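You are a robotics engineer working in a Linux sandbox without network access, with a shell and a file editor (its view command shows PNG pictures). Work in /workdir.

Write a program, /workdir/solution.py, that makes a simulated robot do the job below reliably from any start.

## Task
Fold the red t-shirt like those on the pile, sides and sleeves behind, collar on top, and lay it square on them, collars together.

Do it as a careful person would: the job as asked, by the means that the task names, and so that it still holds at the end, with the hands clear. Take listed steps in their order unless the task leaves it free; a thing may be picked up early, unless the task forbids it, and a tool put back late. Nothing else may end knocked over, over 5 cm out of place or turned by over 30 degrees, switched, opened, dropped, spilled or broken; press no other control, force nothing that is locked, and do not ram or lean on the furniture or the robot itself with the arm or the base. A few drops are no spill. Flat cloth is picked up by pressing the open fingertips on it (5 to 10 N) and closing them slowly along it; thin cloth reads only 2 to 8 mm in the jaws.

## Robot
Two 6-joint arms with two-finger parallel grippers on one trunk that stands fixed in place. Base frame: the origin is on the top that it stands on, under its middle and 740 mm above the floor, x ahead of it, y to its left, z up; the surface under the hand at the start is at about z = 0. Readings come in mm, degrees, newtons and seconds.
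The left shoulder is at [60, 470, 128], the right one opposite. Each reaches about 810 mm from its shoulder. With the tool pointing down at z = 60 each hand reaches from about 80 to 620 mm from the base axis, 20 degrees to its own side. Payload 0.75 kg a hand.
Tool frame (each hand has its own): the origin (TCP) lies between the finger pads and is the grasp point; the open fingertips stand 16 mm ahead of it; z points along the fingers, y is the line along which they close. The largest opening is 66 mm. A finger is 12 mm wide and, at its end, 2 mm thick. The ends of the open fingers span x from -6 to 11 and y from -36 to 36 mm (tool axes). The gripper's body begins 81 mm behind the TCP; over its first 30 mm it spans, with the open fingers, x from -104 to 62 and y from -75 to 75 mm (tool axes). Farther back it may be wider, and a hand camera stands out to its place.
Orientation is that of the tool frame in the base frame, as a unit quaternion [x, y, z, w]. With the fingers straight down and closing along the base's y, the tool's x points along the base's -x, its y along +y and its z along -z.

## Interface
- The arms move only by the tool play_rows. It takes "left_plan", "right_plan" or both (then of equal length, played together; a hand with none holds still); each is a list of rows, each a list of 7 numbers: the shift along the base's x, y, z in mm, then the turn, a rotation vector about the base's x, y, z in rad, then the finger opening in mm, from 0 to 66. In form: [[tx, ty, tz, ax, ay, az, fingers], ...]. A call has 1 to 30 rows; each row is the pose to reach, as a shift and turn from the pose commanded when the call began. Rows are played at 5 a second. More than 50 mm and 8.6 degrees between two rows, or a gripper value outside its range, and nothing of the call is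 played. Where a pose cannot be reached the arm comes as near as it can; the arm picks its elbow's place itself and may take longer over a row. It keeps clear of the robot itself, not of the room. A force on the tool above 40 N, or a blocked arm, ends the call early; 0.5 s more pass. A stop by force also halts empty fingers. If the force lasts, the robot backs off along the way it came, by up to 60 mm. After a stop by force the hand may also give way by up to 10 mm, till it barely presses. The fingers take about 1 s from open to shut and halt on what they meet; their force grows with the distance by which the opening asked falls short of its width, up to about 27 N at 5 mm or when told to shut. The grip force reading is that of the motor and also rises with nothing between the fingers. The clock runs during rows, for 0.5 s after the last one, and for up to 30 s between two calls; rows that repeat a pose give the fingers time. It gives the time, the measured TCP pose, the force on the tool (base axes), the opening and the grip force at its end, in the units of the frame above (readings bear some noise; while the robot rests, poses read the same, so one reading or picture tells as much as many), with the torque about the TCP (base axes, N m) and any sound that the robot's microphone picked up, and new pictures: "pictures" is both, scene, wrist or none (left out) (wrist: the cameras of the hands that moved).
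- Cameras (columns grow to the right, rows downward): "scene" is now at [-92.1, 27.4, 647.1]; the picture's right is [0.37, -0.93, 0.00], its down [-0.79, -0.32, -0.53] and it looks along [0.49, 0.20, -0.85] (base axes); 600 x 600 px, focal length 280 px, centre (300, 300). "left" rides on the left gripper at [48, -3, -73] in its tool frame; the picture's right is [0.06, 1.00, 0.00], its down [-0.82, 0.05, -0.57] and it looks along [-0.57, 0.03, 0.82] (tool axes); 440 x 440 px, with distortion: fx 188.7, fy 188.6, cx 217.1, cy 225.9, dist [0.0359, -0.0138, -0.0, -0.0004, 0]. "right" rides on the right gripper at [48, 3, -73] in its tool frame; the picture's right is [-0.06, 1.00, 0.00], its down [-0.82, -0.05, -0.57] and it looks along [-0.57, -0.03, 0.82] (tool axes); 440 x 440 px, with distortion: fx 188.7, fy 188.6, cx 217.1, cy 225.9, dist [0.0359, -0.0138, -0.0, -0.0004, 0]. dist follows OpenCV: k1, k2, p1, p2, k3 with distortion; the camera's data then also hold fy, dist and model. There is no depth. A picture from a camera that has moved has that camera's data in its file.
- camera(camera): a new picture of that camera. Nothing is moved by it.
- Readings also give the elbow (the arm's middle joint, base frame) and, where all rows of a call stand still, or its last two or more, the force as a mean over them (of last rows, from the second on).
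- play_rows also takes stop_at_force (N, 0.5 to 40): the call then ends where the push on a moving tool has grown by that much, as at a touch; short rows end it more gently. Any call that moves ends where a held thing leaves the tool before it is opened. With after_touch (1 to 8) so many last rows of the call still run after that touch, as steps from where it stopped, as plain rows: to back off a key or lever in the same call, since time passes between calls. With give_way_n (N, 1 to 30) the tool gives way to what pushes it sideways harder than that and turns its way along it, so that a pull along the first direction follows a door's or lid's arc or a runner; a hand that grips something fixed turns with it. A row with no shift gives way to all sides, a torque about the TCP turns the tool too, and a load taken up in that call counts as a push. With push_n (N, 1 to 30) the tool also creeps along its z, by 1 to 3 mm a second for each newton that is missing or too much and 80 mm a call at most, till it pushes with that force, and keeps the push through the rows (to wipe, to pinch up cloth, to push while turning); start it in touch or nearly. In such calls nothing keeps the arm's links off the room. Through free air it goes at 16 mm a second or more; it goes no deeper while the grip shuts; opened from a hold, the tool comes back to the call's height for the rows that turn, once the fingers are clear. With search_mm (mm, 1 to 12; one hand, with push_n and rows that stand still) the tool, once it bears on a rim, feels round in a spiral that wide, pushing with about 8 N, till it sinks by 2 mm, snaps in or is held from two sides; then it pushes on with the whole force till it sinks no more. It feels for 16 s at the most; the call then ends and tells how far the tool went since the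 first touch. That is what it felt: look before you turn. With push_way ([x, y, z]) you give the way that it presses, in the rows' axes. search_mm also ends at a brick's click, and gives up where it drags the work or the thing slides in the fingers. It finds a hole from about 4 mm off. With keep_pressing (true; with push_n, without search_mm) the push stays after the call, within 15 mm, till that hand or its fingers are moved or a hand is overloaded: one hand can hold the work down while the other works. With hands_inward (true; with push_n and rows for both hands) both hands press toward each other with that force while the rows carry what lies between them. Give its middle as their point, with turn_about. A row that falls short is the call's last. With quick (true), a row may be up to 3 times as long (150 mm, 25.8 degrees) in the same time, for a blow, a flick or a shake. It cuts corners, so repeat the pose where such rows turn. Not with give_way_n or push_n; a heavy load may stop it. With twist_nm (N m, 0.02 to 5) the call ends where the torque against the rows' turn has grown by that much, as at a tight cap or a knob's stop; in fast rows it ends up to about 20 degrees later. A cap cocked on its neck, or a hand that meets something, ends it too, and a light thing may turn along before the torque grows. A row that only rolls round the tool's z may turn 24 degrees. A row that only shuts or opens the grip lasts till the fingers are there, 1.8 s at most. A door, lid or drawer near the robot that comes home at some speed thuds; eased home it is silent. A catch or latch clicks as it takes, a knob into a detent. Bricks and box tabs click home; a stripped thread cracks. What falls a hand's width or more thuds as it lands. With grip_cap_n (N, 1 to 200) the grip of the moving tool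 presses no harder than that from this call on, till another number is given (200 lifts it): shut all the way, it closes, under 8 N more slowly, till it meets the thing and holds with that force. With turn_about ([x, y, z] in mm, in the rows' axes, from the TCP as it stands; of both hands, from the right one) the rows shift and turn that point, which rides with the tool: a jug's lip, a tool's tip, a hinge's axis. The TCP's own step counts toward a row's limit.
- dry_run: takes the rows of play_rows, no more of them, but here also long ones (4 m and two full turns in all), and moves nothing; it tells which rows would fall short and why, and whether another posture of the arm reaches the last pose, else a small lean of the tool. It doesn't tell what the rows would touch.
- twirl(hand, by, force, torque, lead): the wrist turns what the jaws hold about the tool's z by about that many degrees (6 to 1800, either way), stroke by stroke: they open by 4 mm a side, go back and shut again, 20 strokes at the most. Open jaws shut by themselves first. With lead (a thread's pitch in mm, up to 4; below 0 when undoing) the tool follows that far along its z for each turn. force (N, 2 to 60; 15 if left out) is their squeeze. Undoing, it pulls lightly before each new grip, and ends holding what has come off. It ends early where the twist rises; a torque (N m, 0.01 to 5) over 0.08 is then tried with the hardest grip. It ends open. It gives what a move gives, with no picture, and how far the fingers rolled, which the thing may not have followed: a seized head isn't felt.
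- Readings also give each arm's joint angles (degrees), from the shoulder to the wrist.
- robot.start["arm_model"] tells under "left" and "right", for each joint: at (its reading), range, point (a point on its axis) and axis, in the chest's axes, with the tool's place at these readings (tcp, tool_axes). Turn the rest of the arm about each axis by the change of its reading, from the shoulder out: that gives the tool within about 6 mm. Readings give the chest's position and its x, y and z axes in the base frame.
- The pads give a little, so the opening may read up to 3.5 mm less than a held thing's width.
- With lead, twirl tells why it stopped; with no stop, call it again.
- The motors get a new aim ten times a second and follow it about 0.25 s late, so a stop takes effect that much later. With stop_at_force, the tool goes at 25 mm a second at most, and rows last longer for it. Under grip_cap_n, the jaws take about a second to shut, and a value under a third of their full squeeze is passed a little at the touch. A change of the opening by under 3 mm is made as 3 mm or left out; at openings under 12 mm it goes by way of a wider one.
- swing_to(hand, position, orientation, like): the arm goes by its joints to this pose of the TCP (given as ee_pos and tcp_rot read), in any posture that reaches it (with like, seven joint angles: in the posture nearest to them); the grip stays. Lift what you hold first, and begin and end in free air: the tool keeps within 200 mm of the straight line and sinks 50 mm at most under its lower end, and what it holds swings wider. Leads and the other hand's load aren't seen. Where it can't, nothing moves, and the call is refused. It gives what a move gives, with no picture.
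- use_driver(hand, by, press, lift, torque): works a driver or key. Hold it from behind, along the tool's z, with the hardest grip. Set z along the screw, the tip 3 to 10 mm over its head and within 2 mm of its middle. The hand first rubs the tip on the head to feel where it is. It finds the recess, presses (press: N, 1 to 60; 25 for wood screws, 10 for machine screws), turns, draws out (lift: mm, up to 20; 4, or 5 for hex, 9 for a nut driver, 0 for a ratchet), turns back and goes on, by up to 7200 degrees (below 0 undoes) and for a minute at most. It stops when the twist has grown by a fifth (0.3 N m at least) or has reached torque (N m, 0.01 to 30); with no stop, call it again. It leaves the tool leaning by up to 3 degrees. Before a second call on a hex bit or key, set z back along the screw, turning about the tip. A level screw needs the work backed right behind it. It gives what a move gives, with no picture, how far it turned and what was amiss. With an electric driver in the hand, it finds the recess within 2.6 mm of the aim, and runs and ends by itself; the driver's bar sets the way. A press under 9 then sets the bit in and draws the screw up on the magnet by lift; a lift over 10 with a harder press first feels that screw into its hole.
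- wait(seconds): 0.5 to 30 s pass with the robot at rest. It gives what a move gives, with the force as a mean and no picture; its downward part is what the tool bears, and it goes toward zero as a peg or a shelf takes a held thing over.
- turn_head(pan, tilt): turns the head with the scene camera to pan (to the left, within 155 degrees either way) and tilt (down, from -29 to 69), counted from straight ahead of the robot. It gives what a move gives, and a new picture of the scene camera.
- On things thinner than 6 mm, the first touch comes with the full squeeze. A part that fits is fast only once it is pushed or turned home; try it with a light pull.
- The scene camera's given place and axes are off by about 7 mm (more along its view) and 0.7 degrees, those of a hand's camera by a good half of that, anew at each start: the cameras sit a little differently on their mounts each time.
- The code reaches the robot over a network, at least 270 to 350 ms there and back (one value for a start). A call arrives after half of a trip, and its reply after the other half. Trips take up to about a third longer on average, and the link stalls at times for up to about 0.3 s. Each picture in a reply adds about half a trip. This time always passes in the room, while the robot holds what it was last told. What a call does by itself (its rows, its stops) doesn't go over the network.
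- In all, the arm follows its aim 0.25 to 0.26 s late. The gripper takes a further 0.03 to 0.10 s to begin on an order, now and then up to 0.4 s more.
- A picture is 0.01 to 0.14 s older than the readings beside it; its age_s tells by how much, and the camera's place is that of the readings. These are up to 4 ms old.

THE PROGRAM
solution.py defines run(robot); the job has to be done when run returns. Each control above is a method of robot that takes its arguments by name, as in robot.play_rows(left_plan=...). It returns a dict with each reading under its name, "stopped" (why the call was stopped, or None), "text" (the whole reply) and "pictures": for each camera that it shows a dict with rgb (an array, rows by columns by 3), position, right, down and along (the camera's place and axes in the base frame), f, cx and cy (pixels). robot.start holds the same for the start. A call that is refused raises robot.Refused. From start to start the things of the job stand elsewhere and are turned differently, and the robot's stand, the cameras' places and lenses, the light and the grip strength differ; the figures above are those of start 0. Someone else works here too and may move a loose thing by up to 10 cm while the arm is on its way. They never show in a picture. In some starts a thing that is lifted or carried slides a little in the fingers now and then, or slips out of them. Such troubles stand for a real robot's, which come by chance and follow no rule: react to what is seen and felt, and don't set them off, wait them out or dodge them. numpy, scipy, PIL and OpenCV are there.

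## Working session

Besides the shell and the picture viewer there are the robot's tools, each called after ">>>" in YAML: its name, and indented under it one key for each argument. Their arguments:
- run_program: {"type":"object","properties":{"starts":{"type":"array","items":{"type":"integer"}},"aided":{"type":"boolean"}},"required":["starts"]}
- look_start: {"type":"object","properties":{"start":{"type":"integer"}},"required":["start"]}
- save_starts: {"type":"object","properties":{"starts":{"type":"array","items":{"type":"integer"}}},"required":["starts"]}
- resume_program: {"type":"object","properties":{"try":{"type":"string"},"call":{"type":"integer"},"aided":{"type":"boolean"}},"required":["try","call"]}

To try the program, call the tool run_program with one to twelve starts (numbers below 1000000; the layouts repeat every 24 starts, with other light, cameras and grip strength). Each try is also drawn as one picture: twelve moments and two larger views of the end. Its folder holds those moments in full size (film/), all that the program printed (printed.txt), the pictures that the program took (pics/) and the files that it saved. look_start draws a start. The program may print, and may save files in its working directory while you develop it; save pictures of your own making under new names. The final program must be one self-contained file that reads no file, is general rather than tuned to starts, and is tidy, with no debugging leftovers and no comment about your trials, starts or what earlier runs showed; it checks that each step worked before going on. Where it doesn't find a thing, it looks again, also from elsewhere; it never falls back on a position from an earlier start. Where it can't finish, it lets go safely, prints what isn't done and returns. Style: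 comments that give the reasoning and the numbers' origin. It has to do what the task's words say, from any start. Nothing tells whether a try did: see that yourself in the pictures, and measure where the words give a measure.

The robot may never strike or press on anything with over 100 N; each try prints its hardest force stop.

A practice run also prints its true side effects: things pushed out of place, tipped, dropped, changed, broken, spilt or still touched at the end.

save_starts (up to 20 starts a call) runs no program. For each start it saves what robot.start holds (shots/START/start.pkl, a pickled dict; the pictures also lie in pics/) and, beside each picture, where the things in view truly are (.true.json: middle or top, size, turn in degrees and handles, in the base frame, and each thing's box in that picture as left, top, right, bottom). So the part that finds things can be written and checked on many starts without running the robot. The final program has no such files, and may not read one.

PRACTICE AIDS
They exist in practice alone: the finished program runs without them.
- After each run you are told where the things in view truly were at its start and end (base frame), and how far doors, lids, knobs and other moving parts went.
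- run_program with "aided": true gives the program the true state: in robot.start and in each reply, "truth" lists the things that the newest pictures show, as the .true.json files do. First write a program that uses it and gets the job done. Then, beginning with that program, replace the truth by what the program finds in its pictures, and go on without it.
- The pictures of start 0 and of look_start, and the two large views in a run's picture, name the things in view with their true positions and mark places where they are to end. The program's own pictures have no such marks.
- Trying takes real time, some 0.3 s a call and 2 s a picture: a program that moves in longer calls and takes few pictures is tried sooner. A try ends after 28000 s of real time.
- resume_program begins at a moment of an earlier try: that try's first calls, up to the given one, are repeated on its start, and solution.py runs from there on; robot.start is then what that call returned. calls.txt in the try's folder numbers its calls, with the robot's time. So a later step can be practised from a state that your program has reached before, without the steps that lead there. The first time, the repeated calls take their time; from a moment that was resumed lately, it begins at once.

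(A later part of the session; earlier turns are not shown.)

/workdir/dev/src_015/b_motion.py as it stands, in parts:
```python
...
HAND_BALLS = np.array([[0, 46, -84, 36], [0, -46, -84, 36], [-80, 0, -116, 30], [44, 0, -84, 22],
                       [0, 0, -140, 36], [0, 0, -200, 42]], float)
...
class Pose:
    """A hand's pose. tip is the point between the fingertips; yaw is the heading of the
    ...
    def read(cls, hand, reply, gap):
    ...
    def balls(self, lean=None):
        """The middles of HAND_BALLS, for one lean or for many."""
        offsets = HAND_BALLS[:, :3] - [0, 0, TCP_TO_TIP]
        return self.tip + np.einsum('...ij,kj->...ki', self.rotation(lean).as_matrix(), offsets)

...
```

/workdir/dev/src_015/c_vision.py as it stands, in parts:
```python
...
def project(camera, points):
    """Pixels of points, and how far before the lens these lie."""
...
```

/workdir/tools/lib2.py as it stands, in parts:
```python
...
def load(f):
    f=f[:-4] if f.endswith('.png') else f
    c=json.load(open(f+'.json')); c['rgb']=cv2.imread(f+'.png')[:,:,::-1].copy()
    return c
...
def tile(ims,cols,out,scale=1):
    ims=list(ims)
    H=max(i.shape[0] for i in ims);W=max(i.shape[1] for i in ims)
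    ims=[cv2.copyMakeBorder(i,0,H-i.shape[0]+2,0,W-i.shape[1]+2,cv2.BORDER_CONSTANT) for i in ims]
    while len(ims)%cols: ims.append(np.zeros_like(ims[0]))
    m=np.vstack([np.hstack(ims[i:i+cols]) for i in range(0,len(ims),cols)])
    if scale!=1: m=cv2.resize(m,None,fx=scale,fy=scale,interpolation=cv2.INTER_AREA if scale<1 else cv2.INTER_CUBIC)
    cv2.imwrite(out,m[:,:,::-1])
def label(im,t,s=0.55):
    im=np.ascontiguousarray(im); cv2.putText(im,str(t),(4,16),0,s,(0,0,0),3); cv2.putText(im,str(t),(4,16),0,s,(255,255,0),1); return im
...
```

```bash
cd /workdir && python3 - <<'EOF'
exec(open('/workdir/tools/lib2.py').read())
a=cv2.imread('runs/015_start16/film/01_17s.png')[:,:,::-1]; print(a.shape)
fs=sorted(glob.glob('runs/015_start11/snap_*rawlifted.jpg'))
ims=[a.copy()]+[cv2.resize(cv2.imread(f)[:,:,::-1],None,fx=1.3,fy=1.3) for f in fs]+[cv2.imread('runs/015_start11/film/06_184s.png')[:,:,::-1].copy()]
tile(ims,2,'out/a.png')
EOF
```

```text
(400, 640, 3)
```

View /workdir/out/a.png

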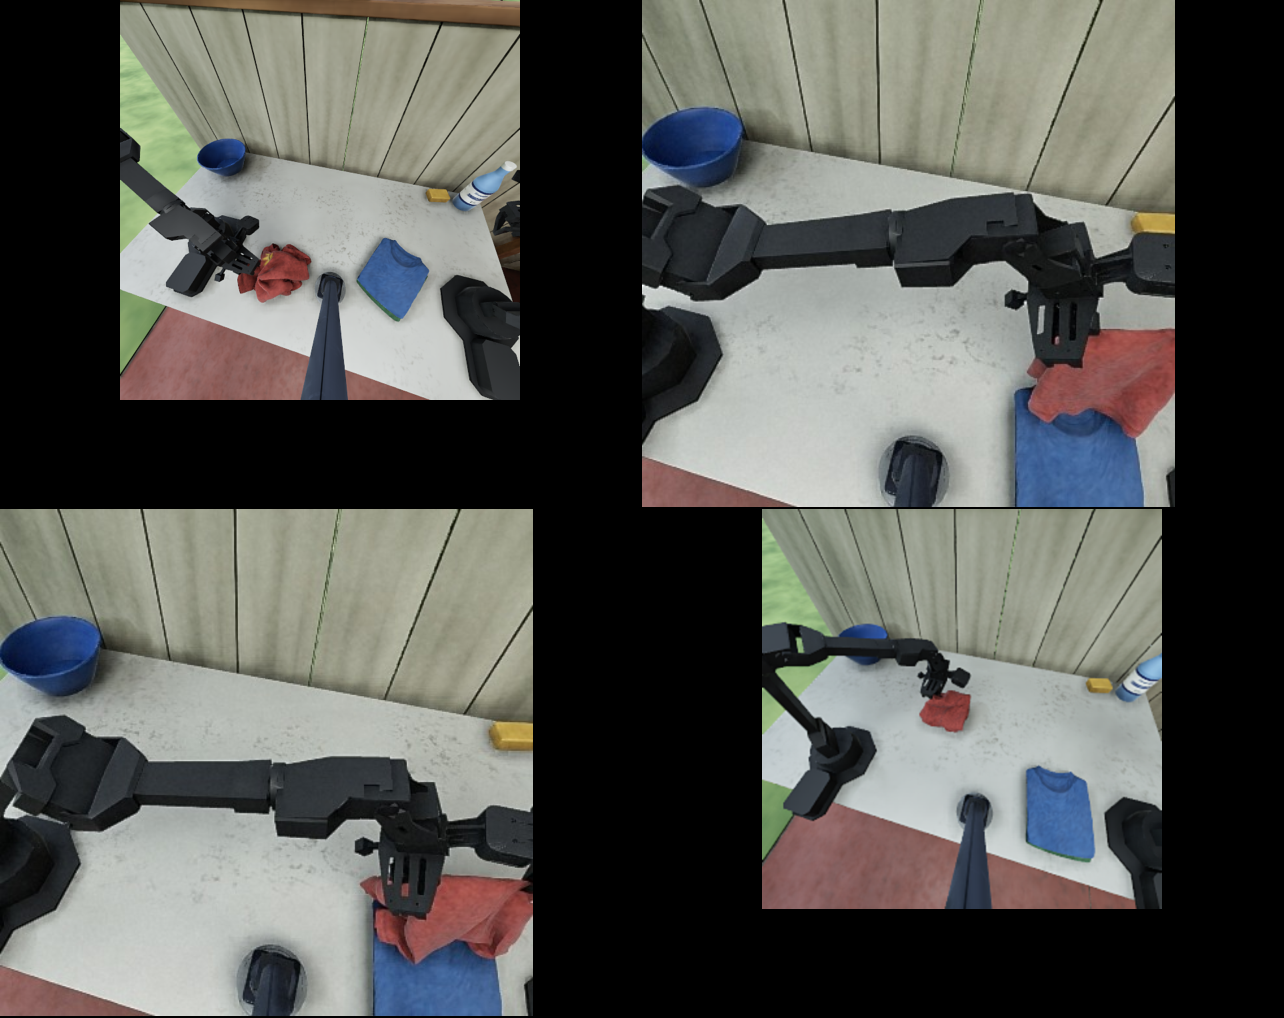

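```bash
cd /workdir && cat > /tmp/t9.py <<'EOF'
exec(open('/workdir/tools/lib2.py').read())
ims=[]
def draw(c,poses,size=130,k=2.4):
    im=cv2.resize((255*(c['rgb']/255.)**0.55).astype(np.uint8),None,fx=k,fy=k,interpolation=cv2.INTER_CUBIC)
    for P in poses:
        px,d=project(c,P.balls())
        for p,dd,r in zip(px,d,HAND_BALLS[:,3]):
            if dd>50: cv2.circle(im,tuple((p*k).astype(int)),int(k*c['f']*r/dd),(0,255,0),1)
    p=project(c,poses[0].balls()[4])[0]*k
    return cv2.getRectSubPix(im,(int(size*k*1.3),int(size*k*1.3)),tuple(map(float,p))),p/k
for n in sorted(map(int,os.listdir('shots'))):
    st=pickle.load(open(f'shots/{n}/start.pkl','rb')); c=st['pictures']['scene']
    if c['position'][2]>800: continue
    for h in HANDS:
        P=Pose.read(h,st,0); im,p=draw(c,[P])
        if (p>70).all() and (p<530).all(): ims.append(label(im,'%d %s yaw %d'%(n,h,P.yaw)))
print(len(ims)); tile(ims[::max(1,len(ims)//8)][:8],4,'out/a.png')
EOF
python3 /tmp/t9.py
```

```text
17
```

View /workdir/out/a.png

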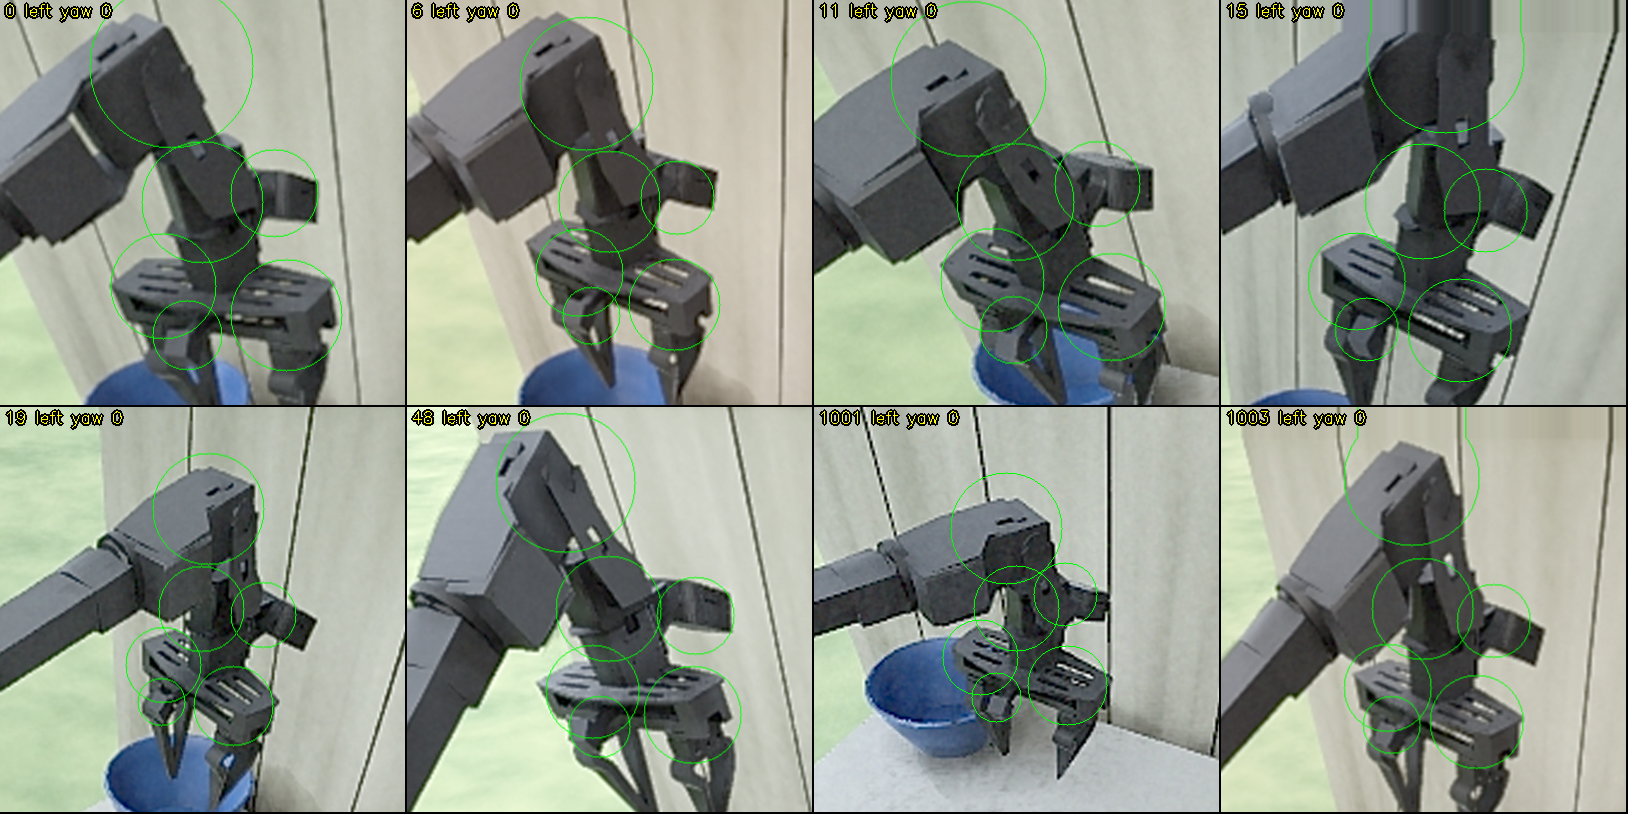

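```bash
cd /workdir; ls; wc -l src/*.py; cat src/a_head.py src/b_motion.py
```

```text
__pycache__
dev
out
pics
runs
shots
solution.py
src
start0
tools
   46 src/a_head.py
  229 src/b_motion.py
  174 src/c_vision.py
  135 src/d_shapes.py
  237 src/e_skills.py
  219 src/f_spread.py
  257 src/g_fold.py
   70 src/y_debug.py
   26 src/z_exp.py
   28 src/z_probe.py
   21 src/z_res.py
 1442 total
"""Folds the red t-shirt like those on the pile and lays it on them.

Lengths are in mm and angles in degrees, in the base frame unless said otherwise.
"""
import itertools
import math

import cv2
import numpy as np
from scipy import ndimage, optimize
from scipy.spatial.transform import Rotation

LEFT, RIGHT = HANDS = ('left', 'right')
OTHER = {LEFT: RIGHT, RIGHT: LEFT}
SIDE = {LEFT: 1, RIGHT: -1}


class Setback(Exception):
    """A step did not work, but the shirt can be taken up again."""


def unit(v):
    v = np.asarray(v, float)
    return v / (np.linalg.norm(v) + 1e-9)


def way(angle):
    return np.array([math.cos(math.radians(angle)), math.sin(math.radians(angle))])


def azimuth(v):
    return math.degrees(math.atan2(v[1], v[0]))


def wrap(angle, period=360):
    return (angle + period / 2) % period - period / 2


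def dist(a, b):
    return float(np.linalg.norm(np.asarray(a, float)[:2] - np.asarray(b, float)[:2]))


def at(xy, z):
    return np.array([xy[0], xy[1], z], float)


# ---------------------------------------------------------------- arms

SHOULDER = {LEFT: np.array([60., 470, 128]), RIGHT: np.array([60., -470, 128])}
UPPER_ARM, FOREARM, WRIST_TO_TCP = 306, 300, 200   # from robot.start['arm_model']
TCP_TO_TIP = 16
MAX_WRIST_REACH = 586   # leaves the elbow bent by 30 degrees
WRIST_PITCH = 14, 116   # straight, the wrist has to flip; its joint ends at 126
MAX_ROLL = 168          # the joint ends at 175
DOWN = Rotation.from_quat([0, 1, 0, 0])
# The hand's rail, its block, its camera and its wrist, as [x, y, z, radius] in tool axes.
HAND_BALLS = np.array([[0, 46, -84, 36], [0, -46, -84, 36], [-80, 0, -116, 30], [44, 0, -84, 22],
                       [0, 0, -140, 36], [0, 0, -200, 42]], float)
FOREARM_RADIUS = 50
# The robot's own parts, as dry_run finds them: [radius, height] of an arm's foot and
# shoulder and of the pole's foot; the head's pole leans back.
ARM_FOOT, POLE_FOOT, POLE_RADIUS, POLE_SLOPE = ([100, 95], [65, 180]), [50, 85], 22, -0.18
LEAST_ROOM = 14
WALL_DOUBT = 12   # how much nearer the wall may be than it looks


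def bearing(hand, p):
    return azimuth(np.asarray(p)[:2] - SHOULDER[hand][:2])


def radius(hand, p):
    return dist(p, SHOULDER[hand])


def norms(vectors):
    return np.linalg.norm(vectors, axis=-1)


def square_grid(half, step):
    marks = np.arange(-half, half + 1, step)
    return np.stack(np.meshgrid(marks, marks), -1).reshape(-1, 2)


def leaning(lean):
    lean = np.radians(lean)
    return Rotation.from_rotvec(np.stack([lean[..., 1], -lean[..., 0], 0 * lean[..., 0]], -1))


class Pose:
    """A hand's pose. tip is the point between the fingertips; yaw is the heading of the
    tool's -x, so the jaws close along yaw + 90; lean is how many degrees the fingers
    swing out of the vertical, toward x and y."""

    def __init__(self, hand, tip, yaw, lean=(0, 0), gap=0):
        self.hand, self.tip, self.gap = hand, np.array(tip, float), gap
        self.bearing = bearing(hand, tip)
        self.yaw, self.lean = yaw, np.array(lean, float)

    @classmethod
    def read(cls, hand, reply, gap):
        rotation = Rotation.from_quat(reply[hand + '_tcp_rot'])
        fingers = rotation.apply([0, 0, 1])
        lean = math.degrees(math.acos(np.clip(-fingers[2], -1, 1))) * unit(fingers[:2])
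        pose = cls(hand, np.array(reply[hand + '_ee_pos']) + TCP_TO_TIP * fingers, 0, lean, gap)
        heading = azimuth((leaning(lean).inv() * rotation).apply([-1, 0, 0]))
        pose.yaw = pose.bearing + wrap(heading - pose.bearing)
        return pose

    def rotation(self, lean=None):
        return leaning(self.lean if lean is None else lean) * (Rotation.from_rotvec([0, 0, math.radians(self.yaw)]) * DOWN)

    def tcp(self):
        return self.tip - self.rotation().apply([0, 0, TCP_TO_TIP])

    def balls(self, lean=None):
        """The middles of HAND_BALLS, for one lean or for many."""
        offsets = HAND_BALLS[:, :3] - [0, 0, TCP_TO_TIP]
        return self.tip + np.einsum('...ij,kj->...ki', self.rotation(lean).as_matrix(), offsets)

    def margins(self, leans, wall):
        """For each lean: what the arm has to spare in reach (mm) and wrist angle (degrees),
        and the least gap between the arm and the wall, the table or the robot."""
        balls, shoulder = self.balls(leans), SHOULDER[self.hand]
        wrist = balls[:, -1]
        fingers, span = (self.tip - wrist) / (TCP_TO_TIP + WRIST_TO_TCP), wrist - shoulder
        slope = np.arctan2(norms(span[:, :2]), span[:, 2]) + np.arccos(np.minimum(norms(span) / (UPPER_ARM + FOREARM), 1))
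        outward = span[:, :2] / norms(span[:, :2])[:, None]
        forearm, inward = (np.c_[np.sin(a)[:, None] * outward, np.cos(a)] for a in (slope, slope + np.pi / 2))
        pitch = np.degrees(np.arccos(np.clip((forearm * fingers).sum(1), -1, 1)))
        bent = np.degrees(np.arcsin(np.clip((inward * fingers).sum(1), -1, 1)))
        seen_from_tool = self.rotation(leans).inv().apply(forearm)
        turned = self.yaw - self.bearing
        roll = turned + wrap(np.degrees(np.arctan2(-seen_from_tool[:, 1], -seen_from_tool[:, 0])) - turned)
        spare = np.min([MAX_WRIST_REACH - norms(span), WRIST_PITCH[1] - pitch, bent - WRIST_PITCH[0],
                        MAX_ROLL + 3 - np.abs(roll)], axis=0)

        marks = np.arange(45, FOREARM, 45)
        balls = np.concatenate([balls, wrist[:, None] - marks[:, None] * forearm[:, None]], 1)
        x, y, z = np.moveaxis(balls, -1, 0)
        post = lambda away, size: np.maximum(away - size[0], z - size[1])
        before_pole = x - POLE_SLOPE * z   # an arm must not look for a way round behind it
        gaps = [wall - WALL_DOUBT - x, z - min(self.tip[2], PILE_HEIGHT),
                np.hypot(np.maximum(before_pole, 0), y) + np.minimum(before_pole, 0) * (np.abs(y) < 45) - POLE_RADIUS,
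                post(np.hypot(x, y), POLE_FOOT), *(post(norms(balls[..., :2] - shoulder[:2]), size) for size in ARM_FOOT)]
        return spare, (np.min(gaps, axis=0) - np.r_[HAND_BALLS[:, 3], [FOREARM_RADIUS] * len(marks)]).min(1)

    def leaned_clear(self, wall):
        """The same pose, leaning just so much more as it takes to reach and to keep clear."""
        best = self.lean
        for offsets in (np.zeros((1, 2)), square_grid(96, 6), square_grid(5, 1)):
            leans = best + offsets
            spare, room = self.margins(leans, wall)
            cost = norms(leans - self.lean) + 10 * np.maximum(0, -spare) + 3 * np.maximum(0, LEAST_ROOM - room)
            if cost.min() == 0:
                return self
            best = leans[np.argmin(cost)]
        return Pose(self.hand, self.tip, self.yaw, best, self.gap)

    def gap_to(self, other):
        between = norms(self.balls()[:, None] - other.balls())
        return (between - HAND_BALLS[:, 3] - HAND_BALLS[:, 3:]).min()

    def toward(self, goal, part, swing=False):
        """Part of the way to the goal: straight, or swinging round the arm's foot."""
        mix = lambda a, b: a + part * (b - a)
        tip = mix(self.tip, goal.tip)
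        if swing:
            out = mix(radius(self.hand, self.tip), radius(self.hand, goal.tip))
            tip[:2] = SHOULDER[self.hand][:2] + out * way(mix(self.bearing, goal.bearing))
        pose = Pose(self.hand, tip, mix(self.yaw, goal.yaw), mix(self.lean, goal.lean), goal.gap)
        pose.yaw = pose.bearing + np.clip(pose.yaw - pose.bearing, -MAX_ROLL, MAX_ROLL)
        return pose

    def moved(self, by):
        return Pose(self.hand, self.tip + by, self.yaw, self.lean, self.gap)


def to(tip=None, yaw=None, lean=None, gap=None, by=None):
    """A hand's goal in one leg of a move; what is left out stays as it is. A new tip
    brings the fingers as upright as the arm allows, unless a lean is given."""
    return dict(tip=tip, yaw=yaw, lean=lean, gap=gap, by=by)


class Leg:
    """A stretch of a move: the hands' goals, at what mean speed, in how many rows at least.
    With swing the hands go round the arms' feet; with taut they keep their distance."""

    def __init__(self, goals=None, speed=500, rows=1, ease=False, swing=False, taut=False):
        self.goals, self.speed, self.rows = goals or {}, speed, rows
        self.ease, self.swing, self.taut = ease, swing, taut

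    def between(self, start, end, part):
        row = {h: start[h].toward(end[h], part, self.swing) for h in start}
        if self.taut:
            span = lambda poses: poses[LEFT].tip - poses[RIGHT].tip
            length = (1 - part) * np.linalg.norm(span(start)) + part * np.linalg.norm(span(end))
            short = length * unit(span(row)) - span(row)
            row = {h: row[h].moved(SIDE[h] * short / 2) for h in row}
        return row


class Arms:
    """Turns legs into rows. The soft joints rest off their command, so each move is
    reckoned from the measured pose and the error does not add up."""

    def __init__(self, robot):
        self.robot, self.reply, self.wall = robot, robot.start, 1000
        self.gap = {h: float(np.clip(robot.start[h + '_grip_width'], 0, 66)) for h in HANDS}

    def pose(self, hand):
        return Pose.read(hand, self.reply, self.gap[hand])

    def holds(self, hand):
        """Shut on nothing the jaws read 0.0; on cloth, 1 mm and more."""
        return self.gap[hand] == 0 and 0.3 < self.reply[hand + '_grip_width'] < 25

    def holds_both_plies(self, hand):
        """A pleat of one ply reads about 2 mm, of front and back 3 mm; more in a light grip."""
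        return self.reply[hand + '_grip_width'] > (2.65 if self.reply[hand + '_finger_force'] > 12 else 3.25)

    def goal_pose(self, now, goal):
        pick = lambda key, default: default if goal[key] is None else goal[key]
        tip = pick('tip', now.tip + pick('by', 0))
        pose = Pose(now.hand, tip, pick('yaw', now.yaw), pick('lean', now.lean if goal['tip'] is None else (0, 0)),
                    pick('gap', now.gap))
        return pose.toward(pose, 1).leaned_clear(self.wall)

    def leg_rows(self, start, end, leg, quick):
        max_step, max_turn = (140, 22) if quick else (46, 8)   # a little under the rows' limits

        def steps(a, b):
            turn = lambda h: math.degrees((b[h].rotation() * a[h].rotation().inv()).magnitude())
            return math.ceil(max(max(np.linalg.norm(b[h].tcp() - a[h].tcp()) / max_step, turn(h) / max_turn,
                                     abs(b[h].yaw - a[h].yaw) / max_turn, 1) for h in a))
        length = max(np.linalg.norm(end[h].tip - start[h].tip) for h in start)
        parts = np.linspace(0, 1, 1 + max(leg.rows, math.ceil(5 * length / leg.speed), steps(start, end)))[1:]
        rows = [start]
        for part in (1 - np.cos(np.pi * parts)) / 2 if leg.ease else parts:
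            last, row = rows[-1], {h: p.leaned_clear(self.wall) for h, p in leg.between(start, end, part).items()}
            count = steps(last, row)
            rows += [{h: last[h].toward(row[h], k / count) for h in row} for k in range(1, count + 1)]
        return rows[1:]

    def move(self, *legs, pictures=None, **options):
        """Plays the legs; tells whether they were played to the end."""
        quick = not options
        hands = [h for h in HANDS if any(h in leg.goals for leg in legs)]
        now, rows = {h: self.pose(h) for h in hands}, []
        anchor = now
        for leg in legs:
            end = {h: self.goal_pose(now[h], leg.goals.get(h, to())) for h in hands}
            rows += self.leg_rows(now, end, leg, quick)
            now = end
        while rows:
            played, rows = rows[:30], rows[30:]
            call = {h + '_plan': [[float(v) for v in (*(row[h].tcp() - anchor[h].tcp()),
                                                      *(row[h].rotation() * anchor[h].rotation().inv()).as_rotvec(),
                                                      row[h].gap)] for row in played] for h in hands}
            if quick:
                call['quick'] = True
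            if pictures and not rows:
                call['pictures'] = pictures
            try:
                self.reply = self.robot.play_rows(**call, **options)
            except self.robot.Refused:
                log('REFUSED')
                return False
            anchor = played[-1]
            self.gap.update({h: anchor[h].gap for h in hands})
            if self.reply['stopped'] or 'out of reach' in self.reply['text']:
                log('stopped', self.reply['stopped'], [l for l in self.reply['text'].split('\n') if 'reach' in l or 'stop' in l])
                return False
        return True
```

```bash
cd /workdir; cat src/c_vision.py src/d_shapes.py
```

```text
# ---------------------------------------------------------------- pictures

# Pictures are laid flat on a grid over the table: ahead is up, left is left.
CELL = 2.0
GRID_X, GRID_Y = np.meshgrid(np.arange(720, -220, -CELL), np.arange(780, -480, -CELL), indexing='ij')
GRID = np.stack([GRID_X, GRID_Y], -1)


def to_cell(p):
    """[x, y] to [column, row]."""
    return (GRID[0, 0] - np.asarray(p, float)[..., :2])[..., ::-1] / CELL


def from_cell(c):
    return GRID[0, 0] - CELL * np.asarray(c, float)[..., ::-1]


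def sample(grid, p):
    cell = to_cell(p)
    return ndimage.map_coordinates(grid, [cell[..., 1], cell[..., 0]], order=1, mode='nearest', output=np.float32)


def disc(size):
    return cv2.getStructuringElement(cv2.MORPH_ELLIPSE, (int(size) | 1,) * 2)


def morph(mask, operation, mm):
    return cv2.morphologyEx(mask.astype(np.uint8), operation, disc(mm / CELL)) > 0


def depth_inside(mask):
    """Signed distance to the mask's edge, positive inside."""
    measure = lambda m: np.minimum(cv2.distanceTransform(m.astype(np.uint8), cv2.DIST_L2, 5), 999)
    return CELL * np.where(mask, measure(mask) - 0.5, 0.5 - measure(~mask))


def paint(polygon):
    mask = np.zeros(GRID_X.shape, np.uint8)
    cv2.fillPoly(mask, [np.round(16 * to_cell(polygon)).astype(np.int32)], 1, shift=4)
    return mask > 0


def blobs(mask, least_area=0):
    """The mask's connected parts, largest first."""
    _, labels, stats, _ = cv2.connectedComponentsWithStats(mask.astype(np.uint8))
    order = 1 + np.argsort(-stats[1:, cv2.CC_STAT_AREA])
    return [labels == k for k in order if stats[k, cv2.CC_STAT_AREA] * CELL ** 2 >= least_area]


def project(camera, points):
    """Pixels of points, and how far before the lens these lie."""
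    ray = points - np.asarray(camera['position'], float)
    depth = ray @ np.asarray(camera['along'], float)
    xy = np.stack([ray @ np.asarray(camera[k], float) for k in ('right', 'down')], -1)
    xy /= np.maximum(depth, 1e-3)[..., None]
    if camera.get('dist') is not None:
        r2 = np.minimum((xy ** 2).sum(-1), 2.5)
        xy *= (1 + camera['dist'][0] * r2 + camera['dist'][1] * r2 ** 2)[..., None]
    return camera['f'] * xy + [camera['cx'], camera['cy']], depth


class View:
    """A picture as if all in it lay at one height, sorted by colour."""

    def __init__(self, camera, height=3.0, table=None):
        self.camera, self.table = camera, table
        pixel, depth = project(camera, np.dstack([GRID, np.full(GRID_X.shape, height)]))
        rows, columns = camera['rgb'].shape[:2]
        self.seen = (depth > 20) & (pixel > 1).all(-1) & (pixel < [columns - 2, rows - 2]).all(-1)
        pixel = np.clip(pixel, -9, 9999).astype(np.float32)
        rgb = cv2.GaussianBlur(camera['rgb'], (0, 0), 0.6)
        rgb = cv2.remap(rgb, pixel[..., 0], pixel[..., 1], cv2.INTER_LINEAR).astype(np.float32) + 3
        on_table = self.seen & (table.mask if table else (np.abs(GRID_X - 220) < 250) & (np.abs(GRID_Y) < 400))
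        # Seen at a low angle the cloth shines pale, so only what lies below the camera counts.
        below = norms(GRID - camera['position'][:2]) < 1.6 * (camera['position'][2] - height)
        self.rgb = rgb / self.white(rgb[on_table & below], rgb[on_table])
        red, green, blue = np.moveaxis(self.rgb, -1, 0)
        self.bright = self.rgb.max(-1)
        self.vivid = 1 - self.rgb.min(-1) / self.bright
        # The shirt's red is 0.6 short of green and blue; half of that marks its edge.
        warm = self.seen & (blue < 0.69 * red) & (self.bright > 0.12)
        self.red = warm & (green < 0.69 * red)
        self.yellow = warm & ~self.red & (blue < 0.72 * green) & (green < 1.05 * red) & (self.bright > 0.4)
        self.blue = self.seen & (blue > 1.5 * red) & (blue > 1.12 * green) & (self.bright > 0.2)
        self.cloth = self.find_cloth(table.mask) if table else None
        # The black arms may hide cloth; the thin shadow round the cloth does not.
        dark = morph((self.bright < 0.42) & (self.vivid < 0.45) & ~warm, cv2.MORPH_OPEN, 14)
        self.known = self.seen & ~morph(dark, cv2.MORPH_DILATE, 10)

    @staticmethod
    def white(*samples):
        """The bare table's colour, which takes out the light's and the camera's cast."""
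        for colours in samples:
            pale = colours[(colours.min(-1) > 0.62 * colours.max(-1)) & (colours.min(-1) > 70)]
            if len(pale) > 200:
                level = pale.min(-1)
                return np.median(pale[level >= 0.75 * np.percentile(level, 97)], axis=0)
        return np.full(3, 200, np.float32)

    def find_cloth(self, table):
        both = morph((self.red | self.yellow) & table, cv2.MORPH_CLOSE, 6)
        cloth = np.zeros_like(both)
        for blob in blobs(both, 150):
            if (blob & self.red).sum() > 0.3 * blob.sum():   # the print is yellow, but so is the soap
                cloth |= blob
        for hole in blobs(ndimage.binary_fill_holes(cloth) & ~cloth):
            if hole.sum() * CELL ** 2 < 1500:
                cloth |= hole
        return cloth


class Table:
    """The table's near and far edges, which run along y; the wall stands at the far one."""

    def __init__(self, view):
        columns = (GRID_Y[0] > -200) & (GRID_Y[0] < 420)
        xs = GRID_X[:, 0]
        pale = np.where(view.seen & (view.vivid < 0.25), view.bright, 0)[:, columns]
        level = np.percentile(pale, 75, axis=1)
        far = np.median(np.where(view.seen, view.rgb[..., 2], 0)[:, columns], axis=1)
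        step = np.roll(far, -3) - np.roll(far, 3)
        self.far = float(xs[np.argmax(np.where((xs > 420) & (xs < 708), step, -1))])
        bare = xs[(xs < 0) & (level < 0.45)]
        self.near = float(bare.max() if len(bare) else xs.min())
        self.mask = (GRID_X > self.near + 8) & (GRID_X < self.far + 25)


def outline(mask):
    """The edge of the mask's largest part, as points 2 mm apart, anticlockwise."""
    contours = cv2.findContours(mask.astype(np.uint8), cv2.RETR_EXTERNAL, cv2.CHAIN_APPROX_NONE)[0]
    if not contours:
        return np.zeros((0, 2))
    points = from_cell(max(contours, key=cv2.contourArea)[:, 0])
    points = ndimage.gaussian_filter1d(points, 1.0, axis=0, mode='wrap')
    if cv2.contourArea(points.astype(np.float32), oriented=True) < 0:
        points = points[::-1]
    return resample(np.vstack([points, points[:1]]), 2)


def resample(line, step):
    line = np.asarray(line, float)
    run = np.r_[0, np.cumsum(np.linalg.norm(np.diff(line, axis=0), axis=1))]
    marks = np.arange(0, run[-1], step)
    return np.stack([np.interp(marks, run, line[:, k]) for k in (0, 1)], -1)


class Corner:
    def __init__(self, point, inward, bend=90, sides=(0, 0)):
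        self.point, self.inward, self.bend, self.sides = point, inward, bend, sides


def corners(view, span=20, least_bend=40):
    """Where the cloth's edge bends outward, with the lengths of straight edge to each side."""
    edge = outline(view.cloth)
    k = span // 2
    if len(edge) < 6 * k:
        return []
    back, ahead = edge - np.roll(edge, k, 0), np.roll(edge, -k, 0) - edge
    bend = np.degrees(np.arctan2(back[:, 0] * ahead[:, 1] - back[:, 1] * ahead[:, 0], (back * ahead).sum(1)))
    clear = ndimage.minimum_filter1d(sample(view.known, edge) > 0.5, k + 1, mode='wrap')
    peaks = (bend == ndimage.maximum_filter1d(bend, 2 * k + 1, mode='wrap')) & (bend > least_bend) & clear

    def straight(i, sense):
        side = edge[(i + sense * np.arange(2, 100)) % len(edge)]
        for n in range(6, len(side)):
            along = unit(side[n] - side[0])
            if np.abs((side[:n] - side[0]) @ [-along[1], along[0]]).max() > 4 + 0.06 * n:
                break
        return 2 * n

    return [Corner(edge[i], unit(unit(ahead[i]) - unit(back[i])), bend[i], (straight(i, -1), straight(i, 1)))
            for i in np.flatnonzero(peaks)]


# ---------------------------------------------------------------- shapes

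# The flat shirt, measured in pictures: [down from the neck's corners, across from the middle].
NECK, SHOULDER_SEAM, SLEEVE_TIP, CUFF_END, ARMPIT, HEM_CORNER = (
    np.array(p, float) for p in ([0, 53], [44, 137], [111, 247], [196, 195], [185, 163], [437, 155]))
PRINT = np.array([114., 0])   # the yellow sun on the chest
LENGTH = HEM_CORNER[0]
MIRROR = np.array([1, -1])
COLLAR = [[12, 0], [9, 30], NECK, [11, 64]]


def both_sides(half):
    """A symmetric outline, anticlockwise, from its half that starts at the neck's middle."""
    half = np.array(half, float)
    return np.vstack([half[::-1], half[1:] * MIRROR])


SHIRT = both_sides([*COLLAR, SHOULDER_SEAM, SLEEVE_TIP, CUFF_END, ARMPIT, HEM_CORNER, [LENGTH + 3, 0]])
SHIRT_TOP = np.array([(SLEEVE_TIP + 2 * CUFF_END) / 3, SLEEVE_TIP, SHOULDER_SEAM, *COLLAR[::-1], *MIRROR * np.array(COLLAR[1:])])
# The pile's half width is 90 mm, and a fold spreads by 6 mm when the shirt is turned over. The
# side folds close in toward the hem, so that it hides under the top half with its loose flaps.
SHOULDER_CREASE, HEM_CREASE = 84, 71
# The lower body, seen from the middle of the hem.
SHIRT_HEM = both_sides([[0, 0], [3, 155], [130, 159]])
# Collar, open side and hem of a shirt whose other side is folded in.
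OPEN_SIDE = np.array([[LENGTH + 2, -45], [LENGTH + 3, 0], HEM_CORNER, ARMPIT, CUFF_END, SLEEVE_TIP, SHOULDER_SEAM,
                      *COLLAR[::-1], [9, -30], [2, -46]], float)
ONE_SIDE_IN = np.vstack([OPEN_SIDE, [[24, -SHOULDER_CREASE], [LENGTH, -HEM_CREASE], OPEN_SIDE[0]]])
STRIP = both_sides([*COLLAR, [18, SHOULDER_CREASE - 4], [28, SHOULDER_CREASE], [LENGTH - 2, HEM_CREASE], [LENGTH, 0]])
FOLDED_LENGTH, FOLDED_WIDTH = 217, 178
FOLDED = both_sides([*COLLAR, [18, 84], [28, 89], [205, 86], [214, 74], [FOLDED_LENGTH, 0]])


class Frame:
    """Where a shape lies: the middle between the neck's corners, and the way to the hem."""

    def __init__(self, origin, angle):
        self.origin, self.angle = np.array(origin, float), wrap(angle)
        self.axes = np.array([way(angle), way(angle + 90)])

    def place(self, p):
        return self.origin + np.asarray(p, float) @ self.axes

    def local(self, p):
        return (np.asarray(p, float)[..., :2] - self.origin) @ self.axes.T


class Matcher:
    """Fits an outline to the edge of a mask; hidden stretches count as half right."""
    FAR = 12.0

    def __init__(self, mask, known, shape):
        self.depth, self.known, self.mask = depth_inside(mask), known.astype(np.float32), mask
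        self.points = resample(shape, 8)
        along = np.gradient(self.points, axis=0)
        self.inward = along[:, ::-1] * [-1, 1] / np.linalg.norm(along, axis=1)[:, None]

    def errors(self, frame):
        points, inner = frame.place(self.points), frame.place(self.points + 10 * self.inward)
        error = np.maximum(np.abs(sample(self.depth, points)), 6 - sample(self.depth, inner))
        return np.minimum(error, self.FAR), sample(self.known, points) > 0.5

    def cost(self, frame):
        error, seen = self.errors(frame)
        return float(np.where(seen, error, self.FAR / 2).mean())

    def polish(self, frame):
        middle = self.points.mean(0)
        pivot = frame.place(middle)

        def moved(x):
            turned = Frame(pivot + x[:2], frame.angle + x[2] / 2.5)
            return Frame(turned.place(-middle), turned.angle)
        best = optimize.minimize(lambda x: self.cost(moved(x)), np.zeros(3), method='Nelder-Mead',
                                 options=dict(initial_simplex=np.vstack([np.zeros(3), 9 * np.eye(3)]) - 2,
                                              xatol=0.3, fatol=0.01, maxfev=150))
        return moved(best.x)

    def search(self, max_angle=180):
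        """Tries the shape's origin at each place of the edge and polishes the likeliest."""
        edge = outline(self.mask)
        if len(edge) < 100:
            return None
        across = np.roll(edge, 30, 0) - np.roll(edge, -30, 0)
        sunk = self.points[np.argmin(np.abs(self.points[:, 1]) + self.points[:, 0]), 0]
        guesses = [Frame(edge[i] - sunk * way(azimuth(across[i]) - 90), azimuth(across[i]) - 90 + turn)
                   for i in range(0, len(edge), 4) for turn in (-9, 0, 9)]
        guesses = sorted((f for f in guesses if abs(f.angle) <= max_angle), key=self.cost)
        return min(map(self.polish, guesses[:8]), key=self.cost, default=None)


def extent(mask, frame, axis, marks):
    """From where to where the mask reaches along one of the frame's axes, at marks on the other."""
    run = np.arange(-300, 520, 1.0)
    points = np.stack(np.broadcast_arrays(run, np.array(marks, float)[:, None])[::1 - 2 * axis], -1)
    inside = sample(mask, frame.place(points)) > 0.5
    return np.array([run[row][[0, -1]] if row.any() else [np.nan] * 2 for row in inside])


PILE_HEIGHT = 40   # two folded shirts


def find_pile(camera, table, max_error):
    """The frame of the pile's top shirt, or None."""
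    view = View(camera, PILE_HEIGHT, table)
    fits = []
    for blob in blobs(morph(view.blue & table.mask, cv2.MORPH_CLOSE, 8), 15000):
        hidden = ~view.known | morph(view.cloth, cv2.MORPH_DILATE, 10)
        matcher = Matcher(blob, ~hidden | morph(blob, cv2.MORPH_ERODE, 10), FOLDED)
        frame = matcher.search()
        if frame:
            fits.append((matcher.cost(frame), frame))
    error, frame = min(fits, key=lambda fit: fit[0], default=(Matcher.FAR, None))
    return frame if error < max_error else None


def register(scene, close, spot, guess, width=45, reach=44):
    """By how much the cloth round spot lies shifted in a hand's view, or None."""
    signed = lambda view: np.where(view.cloth, 1, np.where(view.known, -1, 0)).astype(np.float32)
    half, slack = int(2.2 * width / CELL), int(reach / CELL)
    cut = lambda grid, p, n: cv2.getRectSubPix(grid, (2 * n + 1,) * 2, tuple(float(v) for v in to_cell(p)))
    bell = np.exp(-(np.arange(-half, half + 1) * CELL / width) ** 2 / 2)
    weight = np.outer(bell, bell).astype(np.float32)
    patch, field = cut(signed(scene), spot, half) * weight, cut(signed(close), spot + guess, half + slack)
    overlap = cv2.matchTemplate(np.abs(field), np.abs(patch), cv2.TM_CCORR)
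    agree = cv2.matchTemplate(field, patch, cv2.TM_CCORR) / np.maximum(overlap, 0.15 * weight.sum())
    steps = np.arange(-slack, slack + 1) * CELL
    # Along a straight edge nothing tells; there the guess holds.
    score = agree - 0.05 * (steps[:, None] ** 2 + steps[None] ** 2) / 30 ** 2
    row, column = np.unravel_index(np.argmax(score), score.shape)
    if agree[row, column] < 0.7:
        return None
    return guess - np.array([steps[row], steps[column]])
```

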